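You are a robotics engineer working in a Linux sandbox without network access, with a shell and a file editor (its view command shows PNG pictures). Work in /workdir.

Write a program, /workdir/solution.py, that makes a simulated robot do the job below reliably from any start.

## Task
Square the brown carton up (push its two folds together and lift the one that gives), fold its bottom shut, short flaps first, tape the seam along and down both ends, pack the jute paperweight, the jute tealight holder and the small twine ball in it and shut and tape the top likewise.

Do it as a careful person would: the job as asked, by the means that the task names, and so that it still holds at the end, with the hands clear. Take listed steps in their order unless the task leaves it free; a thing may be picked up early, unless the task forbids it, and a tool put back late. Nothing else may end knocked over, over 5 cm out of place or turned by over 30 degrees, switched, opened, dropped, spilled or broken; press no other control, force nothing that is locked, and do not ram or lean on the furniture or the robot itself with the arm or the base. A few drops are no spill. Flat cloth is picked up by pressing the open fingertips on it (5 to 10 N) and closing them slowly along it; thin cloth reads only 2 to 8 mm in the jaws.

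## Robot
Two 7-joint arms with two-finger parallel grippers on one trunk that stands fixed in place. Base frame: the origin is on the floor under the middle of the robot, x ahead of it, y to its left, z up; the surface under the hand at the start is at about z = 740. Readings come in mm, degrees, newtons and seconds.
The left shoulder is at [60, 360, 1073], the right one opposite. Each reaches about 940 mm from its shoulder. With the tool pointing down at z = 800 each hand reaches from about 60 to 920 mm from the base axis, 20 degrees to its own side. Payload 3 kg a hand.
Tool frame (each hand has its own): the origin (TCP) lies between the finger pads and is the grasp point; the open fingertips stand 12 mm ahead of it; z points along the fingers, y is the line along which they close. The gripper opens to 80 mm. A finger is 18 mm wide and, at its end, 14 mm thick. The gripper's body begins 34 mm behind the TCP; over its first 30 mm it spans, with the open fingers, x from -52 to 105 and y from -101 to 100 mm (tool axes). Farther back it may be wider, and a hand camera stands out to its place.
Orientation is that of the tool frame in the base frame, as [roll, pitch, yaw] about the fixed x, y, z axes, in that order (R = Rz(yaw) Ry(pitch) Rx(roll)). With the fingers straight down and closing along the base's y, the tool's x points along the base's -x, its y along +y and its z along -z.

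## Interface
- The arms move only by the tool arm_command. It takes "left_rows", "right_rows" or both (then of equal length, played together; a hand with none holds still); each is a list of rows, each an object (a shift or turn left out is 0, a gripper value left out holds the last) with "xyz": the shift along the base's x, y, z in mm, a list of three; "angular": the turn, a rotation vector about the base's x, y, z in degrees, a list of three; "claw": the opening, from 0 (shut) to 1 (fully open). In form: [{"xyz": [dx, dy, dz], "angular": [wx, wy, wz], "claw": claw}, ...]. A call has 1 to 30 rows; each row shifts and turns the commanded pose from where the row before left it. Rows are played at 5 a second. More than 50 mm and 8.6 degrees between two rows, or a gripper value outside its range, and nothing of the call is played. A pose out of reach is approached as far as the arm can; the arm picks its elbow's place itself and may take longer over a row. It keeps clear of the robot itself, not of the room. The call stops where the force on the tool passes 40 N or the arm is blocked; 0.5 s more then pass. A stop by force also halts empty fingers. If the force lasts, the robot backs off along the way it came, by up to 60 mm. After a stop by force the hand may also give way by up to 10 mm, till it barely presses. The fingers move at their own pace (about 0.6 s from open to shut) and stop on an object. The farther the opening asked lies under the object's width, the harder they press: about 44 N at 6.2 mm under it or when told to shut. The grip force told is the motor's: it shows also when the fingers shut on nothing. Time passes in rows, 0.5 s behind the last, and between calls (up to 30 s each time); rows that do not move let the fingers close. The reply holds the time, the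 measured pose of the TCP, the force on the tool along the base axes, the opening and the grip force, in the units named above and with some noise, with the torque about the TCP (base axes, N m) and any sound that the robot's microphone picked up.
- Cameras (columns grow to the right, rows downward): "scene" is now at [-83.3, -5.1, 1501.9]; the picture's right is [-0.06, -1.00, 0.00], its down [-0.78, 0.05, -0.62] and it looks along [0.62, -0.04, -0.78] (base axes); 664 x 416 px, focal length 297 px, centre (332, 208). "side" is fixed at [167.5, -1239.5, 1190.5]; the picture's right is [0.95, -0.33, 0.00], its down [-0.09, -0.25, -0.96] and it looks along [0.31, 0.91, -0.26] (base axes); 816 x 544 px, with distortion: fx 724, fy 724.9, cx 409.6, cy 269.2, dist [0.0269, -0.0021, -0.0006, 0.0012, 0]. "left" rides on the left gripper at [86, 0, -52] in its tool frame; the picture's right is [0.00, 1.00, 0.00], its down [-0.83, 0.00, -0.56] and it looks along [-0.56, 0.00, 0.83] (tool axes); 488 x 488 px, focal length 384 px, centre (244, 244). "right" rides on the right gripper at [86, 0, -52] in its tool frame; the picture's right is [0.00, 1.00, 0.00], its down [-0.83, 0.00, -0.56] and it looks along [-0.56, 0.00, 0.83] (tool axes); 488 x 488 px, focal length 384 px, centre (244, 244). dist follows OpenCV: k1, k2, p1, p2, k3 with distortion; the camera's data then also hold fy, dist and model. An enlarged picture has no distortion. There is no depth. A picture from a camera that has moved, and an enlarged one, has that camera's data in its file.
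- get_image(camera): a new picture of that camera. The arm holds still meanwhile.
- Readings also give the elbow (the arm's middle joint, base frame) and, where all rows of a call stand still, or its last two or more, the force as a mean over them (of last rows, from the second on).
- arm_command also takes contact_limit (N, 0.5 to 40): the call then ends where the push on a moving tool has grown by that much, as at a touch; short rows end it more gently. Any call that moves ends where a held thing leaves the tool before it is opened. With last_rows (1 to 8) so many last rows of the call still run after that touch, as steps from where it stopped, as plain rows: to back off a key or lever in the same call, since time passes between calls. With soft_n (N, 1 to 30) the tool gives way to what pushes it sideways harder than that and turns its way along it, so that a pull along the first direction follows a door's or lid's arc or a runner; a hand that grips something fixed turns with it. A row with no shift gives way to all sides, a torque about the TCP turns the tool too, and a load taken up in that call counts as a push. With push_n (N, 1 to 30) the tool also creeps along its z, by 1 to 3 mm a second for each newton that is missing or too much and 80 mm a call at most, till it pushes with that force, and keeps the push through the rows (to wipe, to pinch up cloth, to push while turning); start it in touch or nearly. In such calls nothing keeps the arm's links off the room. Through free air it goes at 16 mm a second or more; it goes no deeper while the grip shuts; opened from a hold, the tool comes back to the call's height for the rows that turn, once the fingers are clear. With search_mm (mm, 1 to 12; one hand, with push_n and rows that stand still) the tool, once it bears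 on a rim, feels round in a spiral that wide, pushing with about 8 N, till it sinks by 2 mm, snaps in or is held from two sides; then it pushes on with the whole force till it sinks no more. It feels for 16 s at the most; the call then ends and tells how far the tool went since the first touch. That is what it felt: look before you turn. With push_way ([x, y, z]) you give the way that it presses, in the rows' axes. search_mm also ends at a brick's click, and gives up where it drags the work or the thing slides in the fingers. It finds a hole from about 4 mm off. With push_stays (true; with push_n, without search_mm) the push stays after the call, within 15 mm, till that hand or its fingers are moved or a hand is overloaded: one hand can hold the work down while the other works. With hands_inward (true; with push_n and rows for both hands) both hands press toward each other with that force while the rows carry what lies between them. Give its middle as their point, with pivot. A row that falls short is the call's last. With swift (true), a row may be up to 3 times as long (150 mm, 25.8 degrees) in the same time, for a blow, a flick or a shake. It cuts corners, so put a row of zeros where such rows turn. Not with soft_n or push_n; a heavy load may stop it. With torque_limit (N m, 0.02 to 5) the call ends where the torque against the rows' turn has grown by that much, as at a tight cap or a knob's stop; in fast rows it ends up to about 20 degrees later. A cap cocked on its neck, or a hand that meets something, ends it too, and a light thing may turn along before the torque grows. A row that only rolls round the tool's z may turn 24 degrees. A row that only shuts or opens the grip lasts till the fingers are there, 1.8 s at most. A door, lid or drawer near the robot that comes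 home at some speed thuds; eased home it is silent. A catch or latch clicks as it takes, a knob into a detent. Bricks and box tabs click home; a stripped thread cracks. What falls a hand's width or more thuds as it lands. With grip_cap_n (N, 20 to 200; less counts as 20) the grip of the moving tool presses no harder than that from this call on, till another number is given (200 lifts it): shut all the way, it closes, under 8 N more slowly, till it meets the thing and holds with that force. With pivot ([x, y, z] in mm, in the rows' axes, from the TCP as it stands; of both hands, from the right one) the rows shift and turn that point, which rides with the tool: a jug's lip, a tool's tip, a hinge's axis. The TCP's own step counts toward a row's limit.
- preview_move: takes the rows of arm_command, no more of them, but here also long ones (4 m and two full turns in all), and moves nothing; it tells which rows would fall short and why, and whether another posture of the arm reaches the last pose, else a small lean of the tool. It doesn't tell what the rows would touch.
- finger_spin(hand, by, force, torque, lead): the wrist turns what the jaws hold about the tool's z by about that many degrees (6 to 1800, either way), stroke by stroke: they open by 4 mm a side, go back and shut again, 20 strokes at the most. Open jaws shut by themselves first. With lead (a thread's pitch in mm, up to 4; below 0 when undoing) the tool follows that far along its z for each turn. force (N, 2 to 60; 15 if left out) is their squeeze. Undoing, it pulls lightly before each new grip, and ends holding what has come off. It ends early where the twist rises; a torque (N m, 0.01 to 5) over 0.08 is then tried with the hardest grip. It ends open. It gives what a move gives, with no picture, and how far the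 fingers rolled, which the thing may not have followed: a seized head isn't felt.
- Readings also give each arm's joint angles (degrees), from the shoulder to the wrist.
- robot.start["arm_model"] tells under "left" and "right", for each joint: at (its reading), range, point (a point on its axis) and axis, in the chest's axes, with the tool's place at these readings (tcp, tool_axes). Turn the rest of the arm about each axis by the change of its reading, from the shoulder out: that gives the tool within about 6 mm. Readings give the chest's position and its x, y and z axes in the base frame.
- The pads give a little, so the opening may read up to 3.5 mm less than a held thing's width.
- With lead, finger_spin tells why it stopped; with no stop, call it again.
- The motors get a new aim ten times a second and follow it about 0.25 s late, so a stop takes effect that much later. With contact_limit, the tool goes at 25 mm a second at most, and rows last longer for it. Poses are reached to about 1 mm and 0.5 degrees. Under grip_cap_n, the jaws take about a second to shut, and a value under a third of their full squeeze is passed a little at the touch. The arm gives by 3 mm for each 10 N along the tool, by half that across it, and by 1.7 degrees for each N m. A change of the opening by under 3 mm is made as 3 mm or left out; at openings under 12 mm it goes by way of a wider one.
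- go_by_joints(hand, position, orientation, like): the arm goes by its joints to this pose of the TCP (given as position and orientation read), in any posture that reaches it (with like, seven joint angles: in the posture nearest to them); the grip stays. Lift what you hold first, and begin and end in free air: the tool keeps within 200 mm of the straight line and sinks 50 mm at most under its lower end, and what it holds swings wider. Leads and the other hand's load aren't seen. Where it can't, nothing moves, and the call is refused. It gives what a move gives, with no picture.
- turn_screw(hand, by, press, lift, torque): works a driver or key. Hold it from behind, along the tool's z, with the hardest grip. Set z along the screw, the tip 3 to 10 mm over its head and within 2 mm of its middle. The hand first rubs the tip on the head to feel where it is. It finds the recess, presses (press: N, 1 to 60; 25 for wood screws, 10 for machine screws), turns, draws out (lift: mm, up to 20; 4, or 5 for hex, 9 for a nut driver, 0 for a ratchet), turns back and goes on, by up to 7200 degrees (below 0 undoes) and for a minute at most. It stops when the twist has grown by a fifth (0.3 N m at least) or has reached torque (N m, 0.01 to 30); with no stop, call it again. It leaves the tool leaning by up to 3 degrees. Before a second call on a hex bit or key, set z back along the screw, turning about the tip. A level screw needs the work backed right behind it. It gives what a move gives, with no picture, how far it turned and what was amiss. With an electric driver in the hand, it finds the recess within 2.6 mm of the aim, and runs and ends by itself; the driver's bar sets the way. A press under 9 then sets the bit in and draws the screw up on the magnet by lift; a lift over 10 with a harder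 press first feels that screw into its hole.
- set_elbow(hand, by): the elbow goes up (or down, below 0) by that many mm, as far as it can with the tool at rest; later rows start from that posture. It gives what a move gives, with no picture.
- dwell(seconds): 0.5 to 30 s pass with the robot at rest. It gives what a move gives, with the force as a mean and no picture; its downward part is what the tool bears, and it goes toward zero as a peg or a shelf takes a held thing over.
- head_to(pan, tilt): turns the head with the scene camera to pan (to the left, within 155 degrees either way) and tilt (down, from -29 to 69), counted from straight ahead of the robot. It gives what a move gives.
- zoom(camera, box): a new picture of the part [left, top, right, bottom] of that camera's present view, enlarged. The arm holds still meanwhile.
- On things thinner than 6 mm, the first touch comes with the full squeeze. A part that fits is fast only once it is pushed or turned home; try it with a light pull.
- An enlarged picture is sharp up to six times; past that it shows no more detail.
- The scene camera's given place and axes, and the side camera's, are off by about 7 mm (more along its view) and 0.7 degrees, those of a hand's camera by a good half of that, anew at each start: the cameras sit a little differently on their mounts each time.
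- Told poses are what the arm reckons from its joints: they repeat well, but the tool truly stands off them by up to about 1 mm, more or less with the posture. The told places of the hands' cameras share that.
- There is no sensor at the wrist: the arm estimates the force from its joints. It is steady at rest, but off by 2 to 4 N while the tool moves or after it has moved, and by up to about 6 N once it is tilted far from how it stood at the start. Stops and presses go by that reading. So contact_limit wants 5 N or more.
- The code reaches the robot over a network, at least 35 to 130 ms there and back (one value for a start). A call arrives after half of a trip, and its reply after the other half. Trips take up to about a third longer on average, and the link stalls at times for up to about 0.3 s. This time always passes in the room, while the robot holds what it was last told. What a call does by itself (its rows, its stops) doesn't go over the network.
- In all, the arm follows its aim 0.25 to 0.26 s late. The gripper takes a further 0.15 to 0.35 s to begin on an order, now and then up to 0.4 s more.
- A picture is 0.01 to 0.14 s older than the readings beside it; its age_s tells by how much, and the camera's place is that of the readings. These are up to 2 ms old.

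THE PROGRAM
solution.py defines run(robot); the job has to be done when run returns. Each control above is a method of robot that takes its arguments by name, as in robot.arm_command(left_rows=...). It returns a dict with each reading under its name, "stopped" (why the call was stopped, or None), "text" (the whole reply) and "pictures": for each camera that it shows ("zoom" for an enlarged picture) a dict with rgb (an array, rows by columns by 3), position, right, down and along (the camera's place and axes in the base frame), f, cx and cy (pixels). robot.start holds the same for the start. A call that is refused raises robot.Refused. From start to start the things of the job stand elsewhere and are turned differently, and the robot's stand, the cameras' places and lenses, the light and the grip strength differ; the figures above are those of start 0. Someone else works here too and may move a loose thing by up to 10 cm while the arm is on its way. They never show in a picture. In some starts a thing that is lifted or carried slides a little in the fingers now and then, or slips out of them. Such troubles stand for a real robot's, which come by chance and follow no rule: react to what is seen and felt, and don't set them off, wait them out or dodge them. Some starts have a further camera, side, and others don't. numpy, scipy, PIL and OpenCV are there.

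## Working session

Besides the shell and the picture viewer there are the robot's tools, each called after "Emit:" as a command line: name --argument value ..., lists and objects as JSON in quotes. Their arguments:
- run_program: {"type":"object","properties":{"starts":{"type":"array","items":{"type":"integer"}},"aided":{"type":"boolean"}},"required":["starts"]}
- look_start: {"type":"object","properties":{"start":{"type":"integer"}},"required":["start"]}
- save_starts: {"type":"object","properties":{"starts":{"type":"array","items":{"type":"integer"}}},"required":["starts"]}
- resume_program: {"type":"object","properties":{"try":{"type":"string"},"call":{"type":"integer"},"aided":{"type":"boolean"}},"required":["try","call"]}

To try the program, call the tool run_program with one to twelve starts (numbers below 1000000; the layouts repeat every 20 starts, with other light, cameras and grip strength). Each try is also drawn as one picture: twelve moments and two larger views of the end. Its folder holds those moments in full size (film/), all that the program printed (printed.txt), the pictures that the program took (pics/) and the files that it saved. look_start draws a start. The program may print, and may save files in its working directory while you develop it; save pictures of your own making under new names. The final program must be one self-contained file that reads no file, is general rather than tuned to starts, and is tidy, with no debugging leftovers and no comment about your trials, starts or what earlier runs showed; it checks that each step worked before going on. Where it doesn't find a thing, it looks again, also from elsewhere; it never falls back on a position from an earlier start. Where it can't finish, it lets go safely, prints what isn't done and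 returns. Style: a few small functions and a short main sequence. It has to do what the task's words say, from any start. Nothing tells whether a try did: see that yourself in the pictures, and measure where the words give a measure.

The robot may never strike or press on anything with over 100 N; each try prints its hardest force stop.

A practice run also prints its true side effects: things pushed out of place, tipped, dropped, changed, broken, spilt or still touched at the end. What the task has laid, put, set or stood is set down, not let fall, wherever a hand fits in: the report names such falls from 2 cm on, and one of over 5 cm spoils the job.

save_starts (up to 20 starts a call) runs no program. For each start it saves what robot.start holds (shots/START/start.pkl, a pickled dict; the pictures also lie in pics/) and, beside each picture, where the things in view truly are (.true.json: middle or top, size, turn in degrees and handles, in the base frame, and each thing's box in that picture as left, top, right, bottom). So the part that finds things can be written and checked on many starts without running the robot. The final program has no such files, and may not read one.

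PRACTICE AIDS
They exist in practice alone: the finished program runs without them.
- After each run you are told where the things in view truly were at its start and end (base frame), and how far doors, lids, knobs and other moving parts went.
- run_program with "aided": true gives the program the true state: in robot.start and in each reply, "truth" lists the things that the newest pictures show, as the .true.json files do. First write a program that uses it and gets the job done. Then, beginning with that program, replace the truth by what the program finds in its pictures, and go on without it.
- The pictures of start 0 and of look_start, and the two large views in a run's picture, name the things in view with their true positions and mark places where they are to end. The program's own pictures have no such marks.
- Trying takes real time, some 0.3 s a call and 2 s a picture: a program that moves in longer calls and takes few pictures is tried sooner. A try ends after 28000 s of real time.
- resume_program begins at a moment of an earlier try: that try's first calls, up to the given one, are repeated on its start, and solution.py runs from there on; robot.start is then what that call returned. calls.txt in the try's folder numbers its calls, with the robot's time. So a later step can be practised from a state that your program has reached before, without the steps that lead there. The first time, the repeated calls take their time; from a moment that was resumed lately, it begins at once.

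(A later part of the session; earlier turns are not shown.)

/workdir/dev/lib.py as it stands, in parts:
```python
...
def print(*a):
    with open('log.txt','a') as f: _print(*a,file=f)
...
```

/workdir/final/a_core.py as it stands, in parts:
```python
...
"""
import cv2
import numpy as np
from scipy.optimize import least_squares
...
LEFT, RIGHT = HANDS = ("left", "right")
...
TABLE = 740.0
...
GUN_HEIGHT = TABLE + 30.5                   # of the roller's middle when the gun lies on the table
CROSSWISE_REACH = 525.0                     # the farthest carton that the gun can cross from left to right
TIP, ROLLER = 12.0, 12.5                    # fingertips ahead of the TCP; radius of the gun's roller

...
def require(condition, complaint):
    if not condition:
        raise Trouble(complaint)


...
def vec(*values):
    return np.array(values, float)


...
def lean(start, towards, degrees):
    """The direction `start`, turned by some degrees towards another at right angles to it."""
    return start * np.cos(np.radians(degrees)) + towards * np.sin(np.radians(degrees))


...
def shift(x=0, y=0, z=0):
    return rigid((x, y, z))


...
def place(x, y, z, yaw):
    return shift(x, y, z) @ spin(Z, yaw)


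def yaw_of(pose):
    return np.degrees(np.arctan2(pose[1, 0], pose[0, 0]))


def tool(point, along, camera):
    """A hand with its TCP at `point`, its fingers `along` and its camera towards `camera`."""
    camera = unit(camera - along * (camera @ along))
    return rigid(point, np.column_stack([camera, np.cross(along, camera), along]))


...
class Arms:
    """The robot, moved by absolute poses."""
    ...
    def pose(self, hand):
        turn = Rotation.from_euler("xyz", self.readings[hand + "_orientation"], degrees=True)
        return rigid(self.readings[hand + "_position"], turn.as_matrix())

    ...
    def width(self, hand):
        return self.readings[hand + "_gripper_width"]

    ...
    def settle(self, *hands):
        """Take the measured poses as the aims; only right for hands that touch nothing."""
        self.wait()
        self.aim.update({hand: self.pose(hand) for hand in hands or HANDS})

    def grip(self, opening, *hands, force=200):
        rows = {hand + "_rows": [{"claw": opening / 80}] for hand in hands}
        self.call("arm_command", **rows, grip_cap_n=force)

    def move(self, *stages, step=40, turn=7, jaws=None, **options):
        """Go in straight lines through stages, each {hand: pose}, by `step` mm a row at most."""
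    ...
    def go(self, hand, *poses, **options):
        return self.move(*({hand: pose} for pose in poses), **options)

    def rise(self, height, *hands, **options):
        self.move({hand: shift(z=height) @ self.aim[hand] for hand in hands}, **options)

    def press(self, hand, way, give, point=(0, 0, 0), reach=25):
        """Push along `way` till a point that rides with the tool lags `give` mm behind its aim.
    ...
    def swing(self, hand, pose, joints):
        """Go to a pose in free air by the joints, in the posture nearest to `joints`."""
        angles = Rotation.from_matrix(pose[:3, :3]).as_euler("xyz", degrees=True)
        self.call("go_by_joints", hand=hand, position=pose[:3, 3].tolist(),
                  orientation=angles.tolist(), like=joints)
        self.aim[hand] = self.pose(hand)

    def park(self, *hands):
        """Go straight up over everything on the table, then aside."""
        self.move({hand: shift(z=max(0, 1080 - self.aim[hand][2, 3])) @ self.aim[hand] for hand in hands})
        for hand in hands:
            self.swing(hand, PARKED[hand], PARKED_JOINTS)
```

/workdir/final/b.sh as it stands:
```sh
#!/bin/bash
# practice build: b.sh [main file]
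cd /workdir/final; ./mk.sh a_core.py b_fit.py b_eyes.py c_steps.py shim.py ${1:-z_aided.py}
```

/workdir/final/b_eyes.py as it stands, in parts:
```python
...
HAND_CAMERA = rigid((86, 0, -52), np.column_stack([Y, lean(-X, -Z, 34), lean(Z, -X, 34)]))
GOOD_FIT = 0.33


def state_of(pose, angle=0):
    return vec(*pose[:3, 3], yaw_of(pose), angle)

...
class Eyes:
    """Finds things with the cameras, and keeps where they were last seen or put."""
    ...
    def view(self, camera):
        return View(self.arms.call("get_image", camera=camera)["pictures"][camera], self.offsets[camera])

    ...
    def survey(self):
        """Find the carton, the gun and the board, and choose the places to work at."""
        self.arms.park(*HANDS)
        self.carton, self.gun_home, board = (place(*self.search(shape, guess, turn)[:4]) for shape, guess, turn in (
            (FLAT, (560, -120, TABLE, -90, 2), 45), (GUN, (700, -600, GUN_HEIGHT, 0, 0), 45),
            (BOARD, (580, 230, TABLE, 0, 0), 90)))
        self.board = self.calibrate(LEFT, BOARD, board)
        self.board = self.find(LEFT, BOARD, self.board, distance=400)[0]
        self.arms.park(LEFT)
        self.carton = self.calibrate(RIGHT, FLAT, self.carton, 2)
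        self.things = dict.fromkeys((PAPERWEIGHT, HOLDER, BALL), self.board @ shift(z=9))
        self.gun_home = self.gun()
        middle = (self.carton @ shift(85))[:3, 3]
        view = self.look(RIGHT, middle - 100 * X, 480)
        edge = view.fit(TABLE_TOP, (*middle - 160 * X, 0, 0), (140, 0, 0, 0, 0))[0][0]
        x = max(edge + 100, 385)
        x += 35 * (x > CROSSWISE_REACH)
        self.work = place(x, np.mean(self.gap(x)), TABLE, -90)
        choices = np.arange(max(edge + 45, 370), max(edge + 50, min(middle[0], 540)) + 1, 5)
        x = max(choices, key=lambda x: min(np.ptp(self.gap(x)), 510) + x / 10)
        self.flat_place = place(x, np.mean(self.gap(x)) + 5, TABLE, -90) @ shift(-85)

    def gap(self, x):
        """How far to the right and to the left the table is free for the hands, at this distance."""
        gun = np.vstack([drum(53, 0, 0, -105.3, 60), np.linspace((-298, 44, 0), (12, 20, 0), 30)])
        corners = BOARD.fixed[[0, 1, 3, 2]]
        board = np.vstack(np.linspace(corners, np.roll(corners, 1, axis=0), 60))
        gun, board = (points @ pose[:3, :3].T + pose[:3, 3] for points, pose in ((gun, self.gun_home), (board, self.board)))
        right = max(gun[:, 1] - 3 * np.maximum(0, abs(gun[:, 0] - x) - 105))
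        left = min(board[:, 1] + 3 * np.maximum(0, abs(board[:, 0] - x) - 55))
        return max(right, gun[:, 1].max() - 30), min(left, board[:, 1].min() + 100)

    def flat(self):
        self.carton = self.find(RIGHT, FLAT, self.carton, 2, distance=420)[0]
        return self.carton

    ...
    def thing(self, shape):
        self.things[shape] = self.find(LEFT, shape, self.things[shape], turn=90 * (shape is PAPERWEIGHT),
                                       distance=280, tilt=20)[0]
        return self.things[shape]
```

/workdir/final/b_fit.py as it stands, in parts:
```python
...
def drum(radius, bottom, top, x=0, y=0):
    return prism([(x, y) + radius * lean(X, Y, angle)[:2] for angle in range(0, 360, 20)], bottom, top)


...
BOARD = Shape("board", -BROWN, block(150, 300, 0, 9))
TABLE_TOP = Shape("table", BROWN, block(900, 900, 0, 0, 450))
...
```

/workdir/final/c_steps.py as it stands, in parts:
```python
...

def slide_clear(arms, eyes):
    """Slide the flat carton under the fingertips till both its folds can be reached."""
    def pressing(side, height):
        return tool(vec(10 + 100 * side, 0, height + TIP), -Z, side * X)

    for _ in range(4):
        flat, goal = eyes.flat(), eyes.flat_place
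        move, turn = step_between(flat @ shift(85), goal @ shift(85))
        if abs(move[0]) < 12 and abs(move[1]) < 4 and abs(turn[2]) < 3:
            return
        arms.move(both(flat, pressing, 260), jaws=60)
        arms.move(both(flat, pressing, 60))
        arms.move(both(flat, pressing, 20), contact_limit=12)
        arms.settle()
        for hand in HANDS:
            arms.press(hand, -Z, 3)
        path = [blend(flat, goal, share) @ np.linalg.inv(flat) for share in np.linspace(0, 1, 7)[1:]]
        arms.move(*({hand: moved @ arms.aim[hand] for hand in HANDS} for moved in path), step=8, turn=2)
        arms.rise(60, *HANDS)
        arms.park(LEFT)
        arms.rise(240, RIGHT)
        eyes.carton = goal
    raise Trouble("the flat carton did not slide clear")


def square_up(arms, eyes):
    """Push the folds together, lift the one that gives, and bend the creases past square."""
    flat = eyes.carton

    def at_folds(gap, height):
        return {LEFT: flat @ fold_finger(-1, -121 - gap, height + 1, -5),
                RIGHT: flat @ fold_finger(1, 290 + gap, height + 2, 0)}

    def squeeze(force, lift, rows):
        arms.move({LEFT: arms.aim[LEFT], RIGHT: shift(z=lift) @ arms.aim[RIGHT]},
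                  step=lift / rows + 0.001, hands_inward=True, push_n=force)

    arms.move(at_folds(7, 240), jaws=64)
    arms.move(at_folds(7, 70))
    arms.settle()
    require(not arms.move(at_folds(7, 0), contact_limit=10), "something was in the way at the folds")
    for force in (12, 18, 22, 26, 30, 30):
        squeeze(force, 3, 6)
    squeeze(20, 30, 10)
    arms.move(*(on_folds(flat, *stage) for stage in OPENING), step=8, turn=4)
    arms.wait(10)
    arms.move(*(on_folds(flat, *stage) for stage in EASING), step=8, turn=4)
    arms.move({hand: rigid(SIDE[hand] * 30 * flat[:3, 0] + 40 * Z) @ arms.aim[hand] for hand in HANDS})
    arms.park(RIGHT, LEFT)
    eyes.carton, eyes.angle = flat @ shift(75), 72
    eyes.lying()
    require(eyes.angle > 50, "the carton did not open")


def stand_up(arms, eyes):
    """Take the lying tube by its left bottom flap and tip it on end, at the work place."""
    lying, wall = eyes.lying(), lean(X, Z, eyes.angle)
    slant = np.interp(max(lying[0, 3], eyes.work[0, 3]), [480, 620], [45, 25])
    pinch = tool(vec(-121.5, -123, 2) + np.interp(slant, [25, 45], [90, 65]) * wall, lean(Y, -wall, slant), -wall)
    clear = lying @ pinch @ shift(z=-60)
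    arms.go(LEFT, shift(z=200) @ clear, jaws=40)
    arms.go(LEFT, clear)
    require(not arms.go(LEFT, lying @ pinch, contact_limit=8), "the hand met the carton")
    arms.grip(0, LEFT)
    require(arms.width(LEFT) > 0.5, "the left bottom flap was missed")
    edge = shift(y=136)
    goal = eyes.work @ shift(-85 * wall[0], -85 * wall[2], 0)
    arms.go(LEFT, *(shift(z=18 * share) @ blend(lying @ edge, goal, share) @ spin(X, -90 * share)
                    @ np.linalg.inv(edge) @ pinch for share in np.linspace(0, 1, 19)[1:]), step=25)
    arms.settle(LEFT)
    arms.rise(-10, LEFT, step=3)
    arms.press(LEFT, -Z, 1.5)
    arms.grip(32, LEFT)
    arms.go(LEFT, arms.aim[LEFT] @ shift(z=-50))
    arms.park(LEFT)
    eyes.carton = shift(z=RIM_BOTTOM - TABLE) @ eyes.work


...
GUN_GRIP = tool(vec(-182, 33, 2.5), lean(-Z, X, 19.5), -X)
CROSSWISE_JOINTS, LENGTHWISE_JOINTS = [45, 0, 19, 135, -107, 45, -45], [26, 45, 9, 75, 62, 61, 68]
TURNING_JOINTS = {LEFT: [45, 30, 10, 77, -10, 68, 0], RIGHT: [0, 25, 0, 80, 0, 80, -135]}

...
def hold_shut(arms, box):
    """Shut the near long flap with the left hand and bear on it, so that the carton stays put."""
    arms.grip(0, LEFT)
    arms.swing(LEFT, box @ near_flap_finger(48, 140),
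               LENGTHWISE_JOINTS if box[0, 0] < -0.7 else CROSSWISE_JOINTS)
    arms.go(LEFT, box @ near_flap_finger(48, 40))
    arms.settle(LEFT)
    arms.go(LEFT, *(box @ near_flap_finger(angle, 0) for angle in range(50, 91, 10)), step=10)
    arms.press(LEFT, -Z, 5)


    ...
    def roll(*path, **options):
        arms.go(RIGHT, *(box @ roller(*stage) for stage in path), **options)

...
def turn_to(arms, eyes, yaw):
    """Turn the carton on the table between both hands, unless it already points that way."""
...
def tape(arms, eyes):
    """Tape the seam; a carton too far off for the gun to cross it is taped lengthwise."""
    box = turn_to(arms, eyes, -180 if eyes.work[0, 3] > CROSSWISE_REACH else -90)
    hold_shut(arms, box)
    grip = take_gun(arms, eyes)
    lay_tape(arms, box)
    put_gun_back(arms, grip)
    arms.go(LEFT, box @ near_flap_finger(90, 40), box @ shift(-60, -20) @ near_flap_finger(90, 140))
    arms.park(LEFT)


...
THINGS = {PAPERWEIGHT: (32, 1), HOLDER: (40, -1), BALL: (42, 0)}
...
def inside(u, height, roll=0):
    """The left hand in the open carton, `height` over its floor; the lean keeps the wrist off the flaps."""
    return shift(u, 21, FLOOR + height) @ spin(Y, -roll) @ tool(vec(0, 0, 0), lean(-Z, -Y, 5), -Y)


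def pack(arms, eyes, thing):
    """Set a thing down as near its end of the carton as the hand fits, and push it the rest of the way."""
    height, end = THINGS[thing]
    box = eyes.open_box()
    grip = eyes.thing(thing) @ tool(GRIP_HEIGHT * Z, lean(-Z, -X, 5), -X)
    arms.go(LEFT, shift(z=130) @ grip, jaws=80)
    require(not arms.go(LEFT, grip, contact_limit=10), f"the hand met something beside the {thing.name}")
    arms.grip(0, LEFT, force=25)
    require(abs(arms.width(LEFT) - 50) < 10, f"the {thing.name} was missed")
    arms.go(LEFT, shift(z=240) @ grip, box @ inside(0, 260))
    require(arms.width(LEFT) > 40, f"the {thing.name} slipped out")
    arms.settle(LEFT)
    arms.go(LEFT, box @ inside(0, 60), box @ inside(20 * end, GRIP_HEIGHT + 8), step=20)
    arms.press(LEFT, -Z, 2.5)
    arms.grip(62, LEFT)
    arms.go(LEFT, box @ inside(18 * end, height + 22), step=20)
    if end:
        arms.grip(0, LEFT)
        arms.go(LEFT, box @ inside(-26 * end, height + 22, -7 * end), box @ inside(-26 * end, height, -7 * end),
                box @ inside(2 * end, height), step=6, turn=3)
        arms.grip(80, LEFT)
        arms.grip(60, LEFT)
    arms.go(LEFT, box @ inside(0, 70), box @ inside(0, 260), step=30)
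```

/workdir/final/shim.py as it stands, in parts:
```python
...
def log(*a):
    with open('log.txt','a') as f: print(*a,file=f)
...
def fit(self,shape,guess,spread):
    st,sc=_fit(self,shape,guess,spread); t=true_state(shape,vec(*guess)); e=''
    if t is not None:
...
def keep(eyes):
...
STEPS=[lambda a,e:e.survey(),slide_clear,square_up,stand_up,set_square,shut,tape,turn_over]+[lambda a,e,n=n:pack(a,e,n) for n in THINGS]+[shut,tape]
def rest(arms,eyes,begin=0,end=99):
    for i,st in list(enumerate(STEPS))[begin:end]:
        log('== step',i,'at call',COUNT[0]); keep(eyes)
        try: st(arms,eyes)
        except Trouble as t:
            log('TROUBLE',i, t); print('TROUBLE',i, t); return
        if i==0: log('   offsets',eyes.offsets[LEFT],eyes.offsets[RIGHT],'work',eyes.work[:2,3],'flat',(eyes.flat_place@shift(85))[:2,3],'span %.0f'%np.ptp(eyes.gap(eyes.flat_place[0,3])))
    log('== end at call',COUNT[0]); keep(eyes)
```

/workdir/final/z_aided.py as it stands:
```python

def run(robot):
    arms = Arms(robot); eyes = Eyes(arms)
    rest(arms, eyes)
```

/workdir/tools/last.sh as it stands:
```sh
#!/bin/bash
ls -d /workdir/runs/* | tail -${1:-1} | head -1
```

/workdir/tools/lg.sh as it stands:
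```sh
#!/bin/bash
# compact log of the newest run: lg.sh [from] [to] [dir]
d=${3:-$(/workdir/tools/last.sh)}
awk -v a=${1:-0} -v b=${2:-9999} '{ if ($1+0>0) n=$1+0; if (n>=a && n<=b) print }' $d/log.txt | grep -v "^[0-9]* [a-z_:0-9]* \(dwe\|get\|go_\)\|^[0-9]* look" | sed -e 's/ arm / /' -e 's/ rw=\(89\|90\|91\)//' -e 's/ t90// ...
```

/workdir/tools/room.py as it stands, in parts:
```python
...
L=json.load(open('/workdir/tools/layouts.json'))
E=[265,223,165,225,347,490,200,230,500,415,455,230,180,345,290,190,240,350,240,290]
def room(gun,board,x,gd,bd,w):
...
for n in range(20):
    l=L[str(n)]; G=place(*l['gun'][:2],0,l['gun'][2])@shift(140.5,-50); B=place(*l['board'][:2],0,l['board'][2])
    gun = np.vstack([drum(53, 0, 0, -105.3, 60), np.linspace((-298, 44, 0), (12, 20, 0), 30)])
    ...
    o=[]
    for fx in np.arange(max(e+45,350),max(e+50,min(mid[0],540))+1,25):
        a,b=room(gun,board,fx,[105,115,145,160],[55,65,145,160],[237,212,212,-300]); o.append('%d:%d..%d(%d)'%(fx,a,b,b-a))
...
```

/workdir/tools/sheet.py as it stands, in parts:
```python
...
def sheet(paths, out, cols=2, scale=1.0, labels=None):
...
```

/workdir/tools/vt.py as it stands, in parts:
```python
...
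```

```bash
cd /workdir && python3 - <<'E'
import re
def sub(f,a,b,n=1):
    s=open(f).read(); assert s.count(a)>=1,(f,a); open(f,'w').write(s.replace(a,b) if n==0 else s.replace(a,b,n))
def between(f,a,b,new):
    s=open(f).read(); i=s.index(a); j=s.index(b,i) if b else len(s); open(f,'w').write(s[:i]+new+s[j:])
open('tools/ed.py','w').write('''def sub(f,a,b,n=1):
    f='/workdir/final/'+f; s=open(f).read(); assert s.count(a)>=1,(f,a); open(f,'w').write(s.replace(a,b) if n==0 else s.replace(a,b,n))
def between(f,a,b,new):
    f='/workdir/final/'+f; s=open(f).read(); i=s.index(a); j=s.index(b,i) if b else len(s); open(f,'w').write(s[:i]+new+s[j:])
''')
exec(open('tools/ed.py').read())
sub('a_core.py','''CROSSWISE_REACH = 525.0                     # the farthest carton that the gun can cross from left to right
''','')
between('b_eyes.py','        edge = view.fit(TABLE_TOP','    def flat(self):','''        edge = view.fit(TABLE_TOP, (*middle - 160 * X, 0, 0), (140, 0, 0, 0, 0))[0][0]
        x = max(edge + 80, 385)
        y = np.interp(x, [400, 500, 505], [-170, -230, -160])
        self.work = place(x, self.free_spot(x, y, WORK_ROOM)[0], TABLE, -90)
        choices = np.arange(edge + 50, max(edge + 51, min(middle[0], 480)), 5)
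        x = max(choices, key=lambda x: min(self.free_spot(x, 0, FLAT_ROOM)[1], 40) + x / 10)
        self.flat_place = place(x, self.free_spot(x, middle[1], FLAT_ROOM)[0], TABLE, -90) @ shift(-85)

    def free_spot(self, x, y, room):
        """The y nearest to the one given that leaves the room between gun and board, and the play there."""
        corners = BOARD.fixed[[0, 1, 3, 2]]
        board = carried(self.board, np.vstack(np.linspace(corners, np.roll(corners, 1, axis=0), 60)))
        gun = carried(self.gun_home, [*drum(53, 0, 0, -105.3, 60), *np.linspace((-298, 44, 0), (12, 20, 0), 30)])
        right = max(gun[:, 1] + np.interp(abs(gun[:, 0] - x) - 20, *room))
        left = min(board[:, 1] - np.interp(abs(board[:, 0] - x), *room))
        margin = min((left - right) / 2, room[1][0] - 237)
        return np.clip(y, right + margin, left - margin), left - right

''')
sub('b_eyes.py','''        margin = min((left - right) / 2, room[1][0] - 237)
        return np.clip(y, right + margin, left - margin), left - right
''','''        middle = (left + right) / 2
        return np.clip(y, min(right, middle), max(left, middle)), left - right
''')
sub('b_eyes.py','GOOD_FIT = 0.33\n','''GOOD_FIT = 0.33
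# The table that carton and hands need: half widths (second row) by the distance ahead of or behind the middle.
FLAT_ROOM = [85, 95, 145, 160], [252, 227, 227, -300]
WORK_ROOM = [35, 45, 100, 150, 170], [240, 160, 160, 60, -300]
''')
sub('a_core.py','def yaw_of(pose):','''def carried(pose, points):
    return points @ pose[:3, :3].T + pose[:3, 3]


def yaw_of(pose):''')
sub('c_steps.py','abs(move[0]) < 12 and abs(move[1]) < 4 and abs(turn[2]) < 3','abs(move[0]) < 15 and abs(move[1]) < 12 and abs(turn[2]) < 3')
between('c_steps.py','    slant = np.interp(max(lying','    require(not arms.go(LEFT, lying @ pinch','''    slant, height = (np.interp(eyes.work[0, 3], [440, 575], ends) for ends in ([35, 15], [80, 100]))
    pinch = tool(vec(-121.5, -125, 2) + height * wall, lean(Y, -wall, slant), -wall)
    clear = lying @ pinch @ shift(z=-50)
    arms.grip(40, LEFT)
    arms.swing(LEFT, shift(z=200) @ clear, STANDING_JOINTS)
    arms.go(LEFT, clear)
''')
sub('c_steps.py','''    arms.rise(-10, LEFT, step=3)
    arms.press(LEFT, -Z, 1.5)
    arms.grip(32, LEFT)
    arms.go(LEFT, arms.aim[LEFT] @ shift(z=-50))
''','''    arms.press(LEFT, -Z, 2, reach=32)
    arms.grip(32, LEFT)
    arms.rise(50, LEFT)
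''')
sub('c_steps.py','''

def slide_clear''','''STANDING_JOINTS = [-25, -55, 95, 125, -10, 45, 75]


def slide_clear''')
sub('c_steps.py','''    flat = eyes.carton

    def at_folds''','''    flat = slide_clear(arms, eyes)

    def at_folds''')
sub('c_steps.py','''abs(turn[2]) < 3:
            return
''','''abs(turn[2]) < 3:
            return flat
''')
sub('c_steps.py','CROSSWISE_JOINTS, LENGTHWISE_JOINTS = [45, 0, 19, 135, -107, 45, -45], [26, 45, 9, 75, 62, 61, 68]','CROSSWISE_JOINTS, ASKEW_JOINTS = [45, 0, 19, 135, -107, 45, -45], [25, 10, 15, 115, 88, 28, 72]')
sub('c_steps.py','TURNING_JOINTS = {LEFT: [45, 30, 10, 77, -10, 68, 0], RIGHT: [0, 25, 0, 80, 0, 80, -135]}','TURNING_JOINTS = {LEFT: [40, 5, 15, 115, -5, 55, 25], RIGHT: [10, 8, -3, 105, 7, 74, -140]}')
sub('c_steps.py','LENGTHWISE_JOINTS if box[0, 0] < -0.7 else CROSSWISE_JOINTS','ASKEW_JOINTS if box[0, 0] < -0.4 else CROSSWISE_JOINTS')
sub('c_steps.py','arms.press(LEFT, -Z, 5)','arms.press(LEFT, -Z, 6)')
sub('c_steps.py','''    """Tape the seam; a carton too far off for the gun to cross it is taped lengthwise."""
    box = turn_to(arms, eyes, -180 if eyes.work[0, 3] > CROSSWISE_REACH else -90)''','''    """Tape the seam; a carton too far off for the gun to cross it is turned askew first."""
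    box = turn_to(arms, eyes, np.interp(eyes.work[0, 3], [500, 505, 545, 580], [-90, -125, -143, -155]))''')
sub('c_steps.py','box @ inside(2 * end, height), step=6, turn=3)','box @ inside(2 * end, height - 6, 10 * end), step=6, turn=3)')
between('shim.py','STEPS=[',None,'''def rest(arms,eyes,begin=0,end=99):
    for i,(name,st) in list(enumerate(STEPS))[begin:end]:
        log('== step',i,'at call',COUNT[0]); keep(eyes)
        if not attempt(arms,eyes,st): log('GAVE UP',i); print('GAVE UP',i); return
        if i==0: log('   offsets',eyes.offsets[LEFT],eyes.offsets[RIGHT],'work',eyes.work[:2,3],'flat',(eyes.flat_place@shift(85))[:2,3])
    log('== end at call',COUNT[0]); keep(eyes)
_let_go=let_go
def let_go(arms):
    log('TROUBLE',_sys.exc_info()[1]); _let_go(arms)
''')
open('final/d_job.py','w').write('''

# ---------------------------------------------------------------- the job

STEPS = [("find the things", lambda arms, eyes: eyes.survey()),
         ("square the carton up", square_up), ("stand it on end", stand_up), ("set it square", set_square),
         ("fold its bottom shut", shut), ("tape its bottom", tape), ("turn it over", turn_over),
         *((f"pack the {thing.name}", partial(pack, thing=thing)) for thing in THINGS),
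         ("fold its top shut", shut), ("tape its top", tape)]


def let_go(arms):
    """Open the hands, draw them back and park them."""
    for hand in (RIGHT, LEFT):
        with suppress(Trouble):
            arms.settle(hand)
            arms.grip(min(80, arms.width(hand) + 16), hand)
            arms.go(hand, arms.aim[hand] @ shift(z=-30))
        with suppress(Trouble):
            arms.park(hand)


def attempt(arms, eyes, step):
    for _ in range(3):
        try:
            step(arms, eyes)
            return True
        except Trouble as trouble:
            print(f"Trouble: {trouble}.")
            let_go(arms)
    return False
''')
open('final/z_main.py','w').write('''

def run(robot):
    arms = Arms(robot)
    eyes = Eyes(arms)
    for number, (_, step) in enumerate(STEPS):
        if not attempt(arms, eyes, step):
            print("Not done:", ", ".join(name for name, _ in STEPS[number:]))
            return
    print("The carton is packed, shut and taped.")
''')
sub('a_core.py','import cv2\n','from contextlib import suppress\nfrom functools import partial\n\nimport cv2\n')
open('final/b.sh','w').write('''#!/bin/bash
# practice build: b.sh [main file]
cd /workdir/final; ./mk.sh a_core.py b_fit.py b_eyes.py c_steps.py d_job.py shim.py ${1:-z_aided.py}
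''')
E
final/b.sh && echo ok
```

```text
ok
```

Emit:
run_program --starts '[5,2]' --aided true

```text
start 5: the program ran to its end; ended at 259 s after 150 calls; force stops 1, the hardest at 193 N; side effects: none; picture: runs/050_start5/film.png
truly, at the start (base frame, mm): brown carton middle [637.0, -209.0, 742.0], turned -89.0 degrees; jute paperweight middle [703.0, 113.0, 765.0], turned -158.0 degrees; brown carton inside top [592.0, -210.0, 828.0], turned -89.0 degrees; jute tealight holder middle [666.0, 206.0, 769.0], turned -158.0 degrees; small twine ball middle [741.0, 21.0, 770.0], turned -158.0 degrees; project board middle [703.0, 113.0, 744.0], turned -158.0 degrees; brown carton back bottom flap middle [546.0, -381.0, 752.0], turned to 0.0 degrees (shut 90.0, open 0.0); brown carton back wall middle [640.0, -379.0, 752.0], turned to 178.0 degrees (shut 90.0, open 0.0); brown carton front bottom flap middle [543.0, -211.0, 742.0], turned to 0.0 degrees (shut 90.0, open 0.0); brown carton left bottom flap middle [546.0, -176.0, 749.0], turned to 0.0 degrees (shut 90.0, open 0.0); brown carton right bottom flap middle [550.0, -416.0, 745.0], turned to -0.0 degrees (shut 90.0, open 0.0); brown carton left wall middle [636.0, -174.0, 749.0], turned to 2.0 degrees (shut 90.0, open 0.0); brown carton back top flap middle [733.0, -377.0, 752.0], turned to 0.0 degrees (shut 90.0, open 0.0); brown carton front top flap middle [730.0, -208.0, 742.0], turned to 0.0 degrees (shut 90.0, open 0.0); brown carton left top flap middle [726.0, -173.0, 749.0], turned to 0.0 degrees (shut 90.0, open 0.0)
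truly, at the end (base frame, mm): brown carton middle [557.0, -329.0, 742.0], turned -89.0 degrees; jute paperweight middle [703.0, 113.0, 765.0], turned -158.0 degrees; brown carton inside top [512.0, -330.0, 828.0], turned -89.0 degrees; jute tealight holder middle [666.0, 206.0, 769.0], turned -158.0 degrees; small twine ball middle [741.0, 21.0, 770.0], turned -158.0 degrees; brown carton right bottom flap middle [469.0, -468.0, 827.0], turned to -0.0 degrees (shut 90.0, open 0.0); brown carton back bottom flap middle [463.0, -361.0, 911.0], turned to 1.7 degrees (shut 90.0, open 0.0); brown carton right wall middle [559.0, -466.0, 827.0], turned to 79.6 degrees (shut 90.0, open 0.0); brown carton back wall middle [557.0, -360.0, 913.0], turned to 100.4 degrees (shut 90.0, open 0.0); brown carton right top flap middle [649.0, -465.0, 827.0], turned to -0.0 degrees (shut 90.0, open 0.0); brown carton back top flap middle [651.0, -358.0, 913.0], turned to 0.0 degrees (shut 90.0, open 0.0); brown carton front bottom flap middle [463.0, -331.0, 742.0], turned to 0.0 degrees (shut 90.0, open 0.0)
truly, parts that move: brown carton back bottom flap turns from 90 (shut) to 0 (open) degrees: 0 at the start, 0 to 1.7 on the way, 1.7 at the end; brown carton back wall turns from 90 (shut) to 0 (open) degrees: 178 at the start, 50.5 to 178 on the way, 100.4 at the end; brown carton front bottom flap turns from 90 (shut) to 0 (open) degrees: 0 at the start, 0 to 0 on the way, 0 at the end; brown carton left bottom flap turns from 90 (shut) to 0 (open) degrees: 0 at the start, 0 to 0 on the way, 0 at the end; brown carton right bottom flap turns from 90 (shut) to 0 (open) degrees: -0 at the start, -0 to -0 on the way, -0 at the end; brown carton left wall turns from 90 (shut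) to 0 (open) degrees: 2 at the start, 2 to 129.5 on the way, 79.6 at the end; brown carton back top flap turns from 90 (shut) to 0 (open) degrees: 0 at the start, 0 to 0 on the way, 0 at the end; brown carton front top flap turns from 90 (shut) to 0 (open) degrees: 0 at the start, 0 to 0.1 on the way, 0.1 at the end
Trouble: the left hand fell short.
Trouble: the left hand fell short.
Trouble: the arm was stopped (stopped in row 4 (right hand): the force on the tool passed its limit at 193 N (the readings are from after the stop); the commanded pose is now the measured one).
GAVE UP 1

start 2: the program ran to its end; ended at 252 s after 158 calls; force stops 0; side effects: none; picture: runs/050_start2/film.png
truly, at the start (base frame, mm): jute paperweight middle [471.0, 290.0, 765.0], turned -45.0 degrees; brown carton inside top [366.0, -34.0, 828.0], turned -104.0 degrees; jute tealight holder middle [401.0, 219.0, 769.0], turned -45.0 degrees; small twine ball middle [542.0, 361.0, 770.0], turned -45.0 degrees; project board middle [471.0, 290.0, 744.0], turned -45.0 degrees; carton leaflet middle [683.0, -95.0, 873.0], turned -89.0 degrees; brown carton left top flap middle [505.0, -33.0, 749.0], turned to 0.0 degrees (shut 90.0, open 0.0); brown carton front top flap middle [500.0, -68.0, 742.0], turned to 0.0 degrees (shut 90.0, open 0.0); brown carton left wall middle [418.0, -11.0, 749.0], turned to 2.0 degrees (shut 90.0, open 0.0); brown carton back top flap middle [459.0, -232.0, 752.0], turned to 0.0 degrees (shut 90.0, open 0.0); brown carton left bottom flap middle [331.0, 11.0, 749.0], turned to 0.0 degrees (shut 90.0, open 0.0); brown carton back wall middle [368.0, -210.0, 752.0], turned to 178.0 degrees (shut 90.0, open 0.0); brown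 carton front bottom flap middle [318.0, -22.0, 742.0], turned to 0.0 degrees (shut 90.0, open 0.0); brown carton right top flap middle [447.0, -265.0, 745.0], turned to -0.0 degrees (shut 90.0, open 0.0); brown carton right wall middle [360.0, -244.0, 745.0], turned to 2.0 degrees (shut 90.0, open 0.0); brown carton back bottom flap middle [277.0, -187.0, 752.0], turned to 0.0 degrees (shut 90.0, open 0.0)
truly, at the end (base frame, mm): brown carton middle [320.0, -158.0, 742.0], turned -90.0 degrees; jute paperweight middle [471.0, 290.0, 765.0], turned -45.0 degrees; brown carton inside top [275.0, -158.0, 828.0], turned -90.0 degrees; jute tealight holder middle [401.0, 219.0, 769.0], turned -45.0 degrees; small twine ball middle [542.0, 361.0, 770.0], turned -45.0 degrees; brown carton right wall middle [320.0, -296.0, 827.0], turned to 78.6 degrees (shut 90.0, open 0.0); red tape gun middle [478.0, -407.0, 769.0], turned -7.0 degrees; brown carton right top flap middle [410.0, -296.0, 826.0], turned to -0.0 degrees (shut 90.0, open 0.0); brown carton right bottom flap middle [230.0, -296.0, 826.0], turned to -0.0 degrees (shut 90.0, open 0.0); brown carton back wall middle [320.0, -191.0, 912.0], turned to 101.4 degrees (shut 90.0, open 0.0); brown carton back top flap middle [413.0, -191.0, 912.0], turned to 0.0 degrees (shut 90.0, open 0.0); lining kit tray middle [560.0, 808.0, 758.0], turned -90.0 degrees
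truly, parts that move: brown carton left top flap turns from 90 (shut) to 0 (open) degrees: 0 at the start, 0 to 0 on the way, 0 at the end; brown carton front top flap turns from 90 (shut) to 0 (open) degrees: 0 at the start, 0 to 0 on the way, 0 at the end; brown carton left wall turns from 90 (shut) to 0 (open) degrees: 2 at the start, 2 to 128.2 on the way, 78.6 at the end; brown carton back top flap turns from 90 (shut) to 0 (open) degrees: 0 at the start, 0 to 0 on the way, 0 at the end; brown carton left bottom flap turns from 90 (shut) to 0 (open) degrees: 0 at the start, 0 to 0.1 on the way, 0.1 at the end; brown carton back wall turns from 90 (shut) to 0 (open) degrees: 178 at the start, 51.8 to 178 on the way, 101.4 at the end; brown carton front bottom flap turns from 90 (shut) to 0 (open) degrees: 0 at the start, 0 to 0.1 on the way, 0.1 at the end; brown carton right top flap turns from 90 (shut) to 0 (open) degrees: -0 at the start, -0 to -0 on the way, -0 at the end
Trouble: a move was refused (it found no way there; nothing moved).
Trouble: a move was refused (it found no way there; nothing moved).
Trouble: a move was refused (it found no way there; nothing moved).
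GAVE UP 2
```

```bash
cd /workdir && tools/lg.sh 0 150 runs/050_start5 | cut -c1-170; echo; grep -n "fit\|offsets\|TROUBLE\|==" runs/050_start2/log.txt | cut -c1-150
```

```text
1 dwe L[649 120 1011] F[0 0 0] w80.1 R[580 -299 1040] F[0 0 0] w80.1 | C[637 -209 742] y-89 t0
== step 0 at call 1
2 survey:389 L[649 121 1080] F[1 1 -1] w80.1 R[580 -299 1080] F[-1 2 -1] w80.1 
5 search:354 hea 
   fit flat carton 0.50 [ 621. -203.  740.  -89.    2.] err 
7 search:354 hea 
   fit tape gun 0.91 [ 892. -663.  770.   -1.    0.] err 
9 search:354 hea 
   fit board 0.62 [700. 113. 740.  21.   0.] err 
   fit board 0.85 [703. 116. 739.  22.   0.] err [-0.2  3.2 -0.9  0.3  0. ]
   fit board 0.85 [704. 116. 739.  22.   0.] err [ 1.1  2.7 -0.7  0.3  0. ]
   fit board 0.84 [705. 114. 739.  22.   0.] err [ 2.3  1.3 -0.8  0.3  0. ]
20 calibrate:384 L[683 130 1081] F[0 0 0] w80.1 
   fit board 0.85 [703. 114. 740.  22.   0.] err [-0.   1.   0.1  0.3  0. ]
25 survey:395 L[680 114 1079] F[-1 2 -1] w80.1 
   fit flat carton 0.68 [ 635. -202.  738.  -89.    2.] err [-1.4  6.9 -1.7  0.1  0. ]
   fit flat carton 0.64 [ 637. -204.  738.  -89.    2.] err [ 0.7  4.8 -1.9  0.2  0. ]
   fit flat carton 0.63 [ 639. -207.  737.  -89.    2.] err [ 2.4  2.2 -2.9  0.2  0. ]
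36 calibrate:384 R[606 -273 1080] F[0 1 -2] w80.1 
   fit tape gun 0.75 [ 903. -675.  769.   -0.    0.] err [-0.6  1.3 -1.7  0.5  0. ]
   fit table 0.08 [ 504. -291.  740.    0.    0.] err 
   offsets [-1.7 -1.1 -1. ] [-2.5 -2.7 -2.8] work [ 583.8 -199.7] flat [ 553.8 -291.4]
== step 1 at call 43
   fit flat carton 0.68 [ 634. -206.  739.  -89.    2.] err [-2.2  3.2 -0.6  0.1  0. ]
47 slide_clear:479 L[632 -116 1012] F[0 2 0] w60.1 R[637 -315 1011] F[-1 2 1] w60.1 
48 slide_clear:480 L[632 -116 812] F[0 1 -1] w60.1 R[638 -316 811] F[-1 0 -1] w60.1 
49 slide_clear:481 L[632 -116 772] F[0 0 0] w60.1 R[638 -316 771] F[-2 1 -1] w60.1 
51 slide_clear:484 L[632 -116 770] F[1 0 0] w60.1 
52 slide_clear:484 L[632 -116 766] F[1 0 -2] w60.1 
53 slide_clear:484 L[632 -116 763] F[1 0 0] w60.1 
54 slide_clear:484 L[632 -116 761] F[0 2 2] w60.1 
55 slide_clear:484 L[633 -116 761] F[-1 3 5] w60.1 
   pressed 14.7
56 slide_clear:484 R[637 -316 768] F[0 0 0] w60.1 
57 slide_clear:484 R[637 -315 765] F[0 1 2] w60.1 
58 slide_clear:484 R[637 -315 765] F[-2 1 8] w59.8 
   pressed 8.7
59 slide_clear:486 L[554 -116 761] F[3 0 4] w59.6 R[556 -316 765] F[2 1 6] w59.4 | C[570 -208 742] y-87 t0
60 slide_clear:487 L[553 -116 817] F[1 0 -1] w60.1 R[554 -317 822] F[-1 0 -2] w60.1 
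61 slide_clear:488 L[553 -116 1080] F[1 1 0] w60.1 
63 slide_clear:489 R[555 -317 1063] F[-1 1 -2] w60.1 
   fit flat carton 0.69 [ 567. -205.  740.  -86.    2.] err [-1.7  3.3 -0.2  0.2  0. ]
67 slide_clear:479 L[561 -115 1012] F[-1 1 -1] w60.1 R[574 -316 1011] F[0 2 -1] w60.1 
68 slide_clear:480 L[561 -114 812] F[1 1 0] w60.1 R[574 -315 810] F[-2 2 -1] w60.1 
69 slide_clear:481 L[561 -114 772] F[0 1 0] w60.1 R[574 -316 771] F[-1 1 0] w60.1 
71 slide_clear:484 L[562 -114 769] F[1 0 0] w60.1 
72 slide_clear:484 L[561 -114 766] F[0 -1 0] w60.1 
73 slide_clear:484 L[561 -114 764] F[1 1 0] w60.1 
74 slide_clear:484 L[562 -115 761] F[0 0 1] w60.1 
75 slide_clear:484 L[562 -115 761] F[0 2 4] w60.3 
   pressed 13.8
76 slide_clear:484 R[574 -316 768] F[-2 2 0] w60.1 
77 slide_clear:484 R[574 -316 766] F[-2 1 3] w60.1 
78 slide_clear:484 R[574 -316 766] F[-4 1 7] w60.1 
   pressed 8.9
79 slide_clear:486 L[554 -116 761] F[2 0 5] w59.8 R[555 -317 766] F[2 2 4] w59.4 | C[558 -209 742] y-90 t0
80 slide_clear:487 L[553 -115 818] F[-1 0 -1] w60.1 R[553 -318 822] F[-2 1 -2] w60.1 
81 slide_clear:488 L[553 -115 1080] F[0 -1 -1] w60.1 
83 slide_clear:489 R[554 -317 1063] F[0 2 -1] w60.1 
   fit flat carton 0.67 [ 556. -205.  739.  -89.    2.] err [-1.7  3.8 -0.6  0.   0. ]
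87 square_up:506 L[555 -70 994] F[1 1 1] w64.0 R[559 -512 994] F[-1 1 0] w64.0 
88 square_up:507 L[555 -69 824] F[0 -1 1] w64.0 R[559 -512 823] F[-1 2 -1] w64.0 
90 square_up:509 L[555 -69 754] F[1 0 -2] w64.0 R[559 -512 754] F[-1 2 0] w64.0 
91 squeeze:503 L[556 -77 753] F[1 13 3] w64.0 R[558 -504 757] F[-2 -10 -1] w64.0 | C[557 -205 742] y-90 t0
92 squeeze:503 L[557 -77 753] F[0 18 4] w64.0 R[559 -504 761] F[-1 -17 -2] w64.0 | C[558 -205 743] y-90 t1
93 squeeze:503 L[558 -77 753] F[1 23 4] w64.0 R[558 -503 765] F[-1 -22 -1] w64.0 | C[557 -205 742] y-90 t0
94 squeeze:503 L[558 -77 753] F[0 28 5] w64.0 R[558 -503 768] F[0 -26 -1] w64.0 
95 squeeze:503 L[559 -77 753] F[-1 32 7] w64.0 R[559 -503 771] F[-1 -30 1] w64.0 | C[558 -205 742] y-90 t0
96 squeeze:503 L[559 -77 753] F[-1 32 6] w64.0 R[558 -502 775] F[-1 -29 2] w64.0 | C[558 -206 742] y-90 t0
97 squeeze:503 L[557 -81 753] F[2 18 4] w64.0 R[559 -498 804] F[0 -16 2] w64.0 | C[558 -210 742] y-90 t0
98 square_up:513 L[554 -196 877] F[0 4 0] w64.0 R[558 -440 911] F[0 -4 0] w64.0 | C[555 -312 807] y-89 t33
99 square_up:513 L[553 -201 884] F[-1 3 0] w64.0 R[557 -420 914] F[0 -1 -1] w64.0 | C[555 -318 811] y-89 t36
101 square_up:515 L[552 -162 754] F[-2 1 4] w63.6 R[558 -471 892] F[0 2 0] w64.0 | C[556 -330 742] y-89 t0
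102 square_up:516 L[552 -132 792] F[0 0 -1] w64.0 R[558 -502 931] F[0 2 -1] w64.0 
103 square_up:517 L[552 -132 1082] F[1 -1 -1] w64.0 R[558 -501 1078] F[0 0 -1] w64.0 
   fit opened carton 0.62 [ 554. -327.  743.  -90.   81.] err [-1.7  3.4  2.7 -0.7  0.1]
TROUBLE the left hand fell short
111 let_go:841 R[350 -600 1080] F[-1 0 -1] w80.1 
112 let_go:842 R[350 -600 1110] F[0 2 -1] w80.1 
113 let_go:844 R[350 -600 1110] F[0 2 0] w80.1 
116 let_go:841 L[502 -206 1179] F[2 1 -1] w80.1 
117 let_go:842 L[501 -205 1182] F[2 0 -2] w80.1 
118 let_go:844 L[501 -205 1182] F[1 0 -1] w80.1 
   fit flat carton 0.44 [ 516. -262.  735.  -88.    2.] err [-36.8 -76.2  -5.    0.7   0. ]
   fit flat carton 0.43 [ 544. -273.  735.  -89.    2.] err [ -9.1 -87.3  -5.    0.2   0. ]
125 slide_clear:479 L[540 -180 984] F[0 0 -2] w60.1 R[546 -382 1012] F[-1 2 1] w60.1 | rw=81 C[556 -330 742] y-89 t0
TROUBLE the left hand fell short
127 let_go:841 R[546 -382 1012] F[-1 2 1] w75.9 
128 let_go:842 R[547 -383 1042] F[0 1 -2] w75.9 
129 let_go:844 R[546 -383 1080] F[-1 1 0] w75.9 
132 let_go:841 L[539 -180 984] F[1 0 -1] w75.9 
133 let_go:842 L[539 -180 1013] F[2 1 0] w75.9 
134 let_go:844 L[539 -180 1080] F[1 0 -1] w75.9 
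   fit flat carton 0.42 [ 525. -266.  735.  -88.    2.] err [-27.6 -80.1  -4.8   0.6   0. ]
139 slide_clear:479 L[524 -176 1012] F[0 -1 -1] w60.1 R[529 -376 1012] F[0 1 0] w60.1 
140 slide_clear:480 L[524 -177 924] F[2 0 -3] w60.1 R[531 -377 926] F[0 0 -2] w59.8 | rw=80 C[557 -329 742] y-89 t0 STOP stopped in row 4 (right hand): the force on the t
TROUBLE the was stopped (stopped in row 4 (right hand): the force on the tool passed its limit at 193 N (the readings are from after the stop); the commanded pose is now 
142 let_go:841 R[530 -376 927] F[0 1 -1] w75.9 | rw=80 C[557 -329 742] y-89 t0
143 let_go:842 R[529 -376 957] F[-1 1 -1] w75.9 
144 let_go:844 R[530 -377 1080] F[-1 1 -1] w75.9 
147 let_go:841 L[524 -177 926] F[0 -1 0] w75.9 
148 let_go:842 L[524 -176 957] F[2 1 -2] w75.9 
149 let_go:844 L[523 -176 1080] F[-1 1 -1] w75.9 
GAVE UP 1

2:== step 0 at call 1
8:   fit flat carton 0.64 [ 417.  -50.  740. -104.    2.] err 
11:   fit tape gun 0.91 [ 622. -476.  770.   -6.    0.] err [10.4 -2.4  0.   0.7  0. ]
14:   fit board 0.80 [477. 283. 740. -45.   0.] err 
24:   fit board 0.80 [473. 296. 730. -45.   0.] err [  2.3   5.6 -10.2  -0.3   0. ]
25:   fit board 0.80 [475. 293. 730. -45.   0.] err [  4.1   3.2 -10.2  -0.3   0. ]
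26:   fit board 0.79 [474. 290. 730. -45.   0.] err [  3.2   0.1 -10.2  -0.2   0. ]
32:   fit board 0.80 [471. 292. 740. -45.   0.] err [ 0.   2.4  0.3 -0.3  0. ]
44:   fit flat carton 0.58 [ 403.  -41.  746. -104.    2.] err [-6.3  3.8  5.8 -0.2  0. ]
45:   fit flat carton 0.66 [ 405.  -36.  744. -104.    2.] err [-3.5  9.3  4.4 -0.5  0. ]
46:   fit flat carton 0.62 [ 411.  -35.  744. -105.    2.] err [ 2.1  9.9  4.1 -0.6  0. ]
52:   fit tape gun 0.87 [ 613. -475.  766.   -7.    0.] err [ 1.7 -1.3 -5.  -0.   0. ]
56:   fit table 0.04 [ 219. -125.  740.    0.    0.] err 
57:   offsets [ -0.6  -1.6 -10.8] [-6.   3.2  5.6] work [ 385. -157.] flat [ 313.7 -124.6]
58:== step 1 at call 43
62:   fit flat carton 0.66 [ 410.  -42.  740. -104.    2.] err [ 0.7  3.1 -0.2 -0.5  0. ]
86:   fit flat carton 0.63 [331. -38. 739. -89.   2.] err [-1.1  2.3 -0.5 -0.3  0. ]
110:   fit flat carton 0.67 [317. -39. 740. -90.   2.] err [-0.   2.9 -0.5 -0.5  0. ]
133:   fit opened carton 0.55 [ 318. -152.  745.  -92.   79.] err [-2.4  6.1  5.  -1.7  0.5]
137:   fit opened carton 0.58 [ 318. -152.  745.  -91.   79.] err [-2.1  6.2  5.  -1.   0.8]
138:== step 2 at call 113
142:   fit opened carton 0.57 [ 318. -152.  745.  -91.   79.] err [-2.1  6.1  5.  -1.   0.8]
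144:TROUBLE a move was refused (it found no way there; nothing moved)
158:   fit opened carton 0.57 [ 318. -152.  745.  -91.   79.] err [-2.2  6.3  5.  -0.9  0.6]
160:TROUBLE a move was refused (it found no way there; nothing moved)
174:   fit opened carton 0.58 [ 318. -152.  745.  -91.   79.] err [-2.   6.3  5.  -1.1  0.7]
176:TROUBLE a move was refused (it found no way there; nothing moved)
```

```bash
cd /workdir && sed -i 's/@shift(140.5,-50); B/; B/; s/max(e+45,350),max(e+50,min(mid\[0\],540))+1,25/max(e+50,370),max(e+51,min(mid[0],480),371),25/' tools/room.py && sed -i 's/E=\[265,223,165/E=[265,223,219/' tools/room.py && python3 tools/room.py; ls runs/050_start2/pics | head -30; python3 - <<'E'
import glob
exec(open('/workdir/tools/sheet.py').read().split("if __name__")[0])
a=sorted(glob.glob('/workdir/runs/050_start2/pics/*right.png')); b=sorted(glob.glob('/workdir/runs/050_start5/pics/*right.png'))
print(a,b)
sheet([a[5],b[5]],'/workdir/view/a.png',2,1.0)
E
```

```text
0 work 385 -339..-158 flat at [ 557 -234] 370:-295..-196(99) 395:-277..-196(80) 420:-270..-217(53) 445:-270..-221(49) 470:-270..-221(49)
1 work 385 -197..-134 flat at [ 420 -175] 370:-179..-134(44) 395:-179..-134(44)
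2 work 385 -160..-106 flat at [ 388 -127] 370:-132..-106(26)
3 work 385 -407..-190 flat at [ 470 -325] 370:-368..-284(83) 395:-355..-284(70) 420:-343..-284(58) 445:-336..-296(39)
4 work 427 -348..168 flat at [ 570 -275] 397:-348..285(633) 422:-348..259(607) 447:-337..-2(334) 472:-309..-40(268)
5 work 570 -391..-174 flat at [ 638 -294] 540:-391..-252(139)
6 work 385 -369..-270 flat at [ 439 -274] 370:-308..-268(40) 395:-298..-271(26) 420:-276..-274(1)
7 work 385 -295..-184 flat at [ 470 -225] 370:-257..-176(80) 395:-244..-184(60) 420:-226..-184(42) 445:-226..-184(42)
8 work 580 -381..-89 flat at [ 701 -291] 550:-326..-149(177)
9 work 495 -312..-128 flat at [ 573 -254] 465:-310..-128(182)
10 work 535 -308..-230 flat at [ 704 -304] 505:-308..-210(97)
11 work 385 -198..-86 flat at [ 440 -206] 370:-198..-143(54) 395:-198..-143(54) 420:-198..-143(54)
12 work 385 -240..-163 flat at [ 420 -225] 370:-221..-162(59) 395:-221..-163(58)
13 work 425 -356..-121 flat at [ 529 -266] 395:-356..-157(199) 420:-356..-179(177) 445:-356..-201(155) 470:-356..-211(144)
14 work 385 -254..-34 flat at [ 520 -175] 370:-254..-30(223) 395:-242..-37(205) 420:-214..-43(171) 445:-201..-49(152) 470:-184..-55(128)
15 work 385 -253..-176 flat at [ 420 -225] 370:-229..-176(52) 395:-228..-176(51)
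16 work 385 -320..-84 flat at [ 425 -236] 370:-299..-176(122) 395:-294..-206(88) 420:-294..-206(88)
17 work 430 -335..-183 flat at [ 490 -285] 400:-335..-203(131) 425:-316..-203(113) 450:-294..-212(82) 475:-280..-228(52)
18 work 385 -278..-216 flat at [ 505 -236] 370:-233..-216(16) 395:-224..-216(7) 420:-224..-216(7) 445:-224..-216(7) 470:-224..-215(9)
19 work 385 -335..45 flat at [ 554 -163] 370:-334..-12(322) 395:-298..-111(186) 420:-285..-111(173) 445:-260..-111(148) 470:-252..-111(141)
000_left.json
000_left.png
000_right.json
000_right.png
000_scene.json
000_scene.png
000_side.json
000_side.png
007_scene.json
007_scene.png
009_scene.json
009_scene.png
011_scene.json
011_scene.png
014_left.json
014_left.png
018_left.json
018_left.png
021_left.json
021_left.png
028_left.json
028_left.png
034_right.json
034_right.png
037_right.json
037_right.png
041_right.json
041_right.png
047_right.json
047_right.png
['/workdir/runs/050_start2/pics/000_right.png', '/workdir/runs/050_start2/pics/034_right.png', '/workdir/runs/050_start2/pics/037_right.png', '/workdir/runs/050_start2/pics/041_right.png', '/workdir/runs/050_start2/pics/047_right.png', '/workdir/runs/050_start2/pics/051_right.png', '/workdir/runs/050_start2/pics/054_right.png', '/workdir/runs/050_start2/pics/081_right.png', '/workdir/runs/050_start2/pics/107_right.png'] ['/workdir/runs/050_start5/pics/000_right.png', '/workdir/runs/050_start5/pics/035_right.png', '/workdir/runs/050_start5/pics/038_right.png', '/workdir/runs/050_start5/pics/042_right.png', '/workdir/runs/050_start5/pics/048_right.png', '/workdir/runs/050_start5/pics/052_right.png', '/workdir/runs/050_start5/pics/055_right.png', '/workdir/runs/050_start5/pics/080_right.png', '/workdir/runs/050_start5/pics/104_right.png', '/workdir/runs/050_start5/pics/147_right.png',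 '/workdir/runs/050_start5/pics/150_right.png', '/workdir/runs/050_start5/pics/166_right.png']
```

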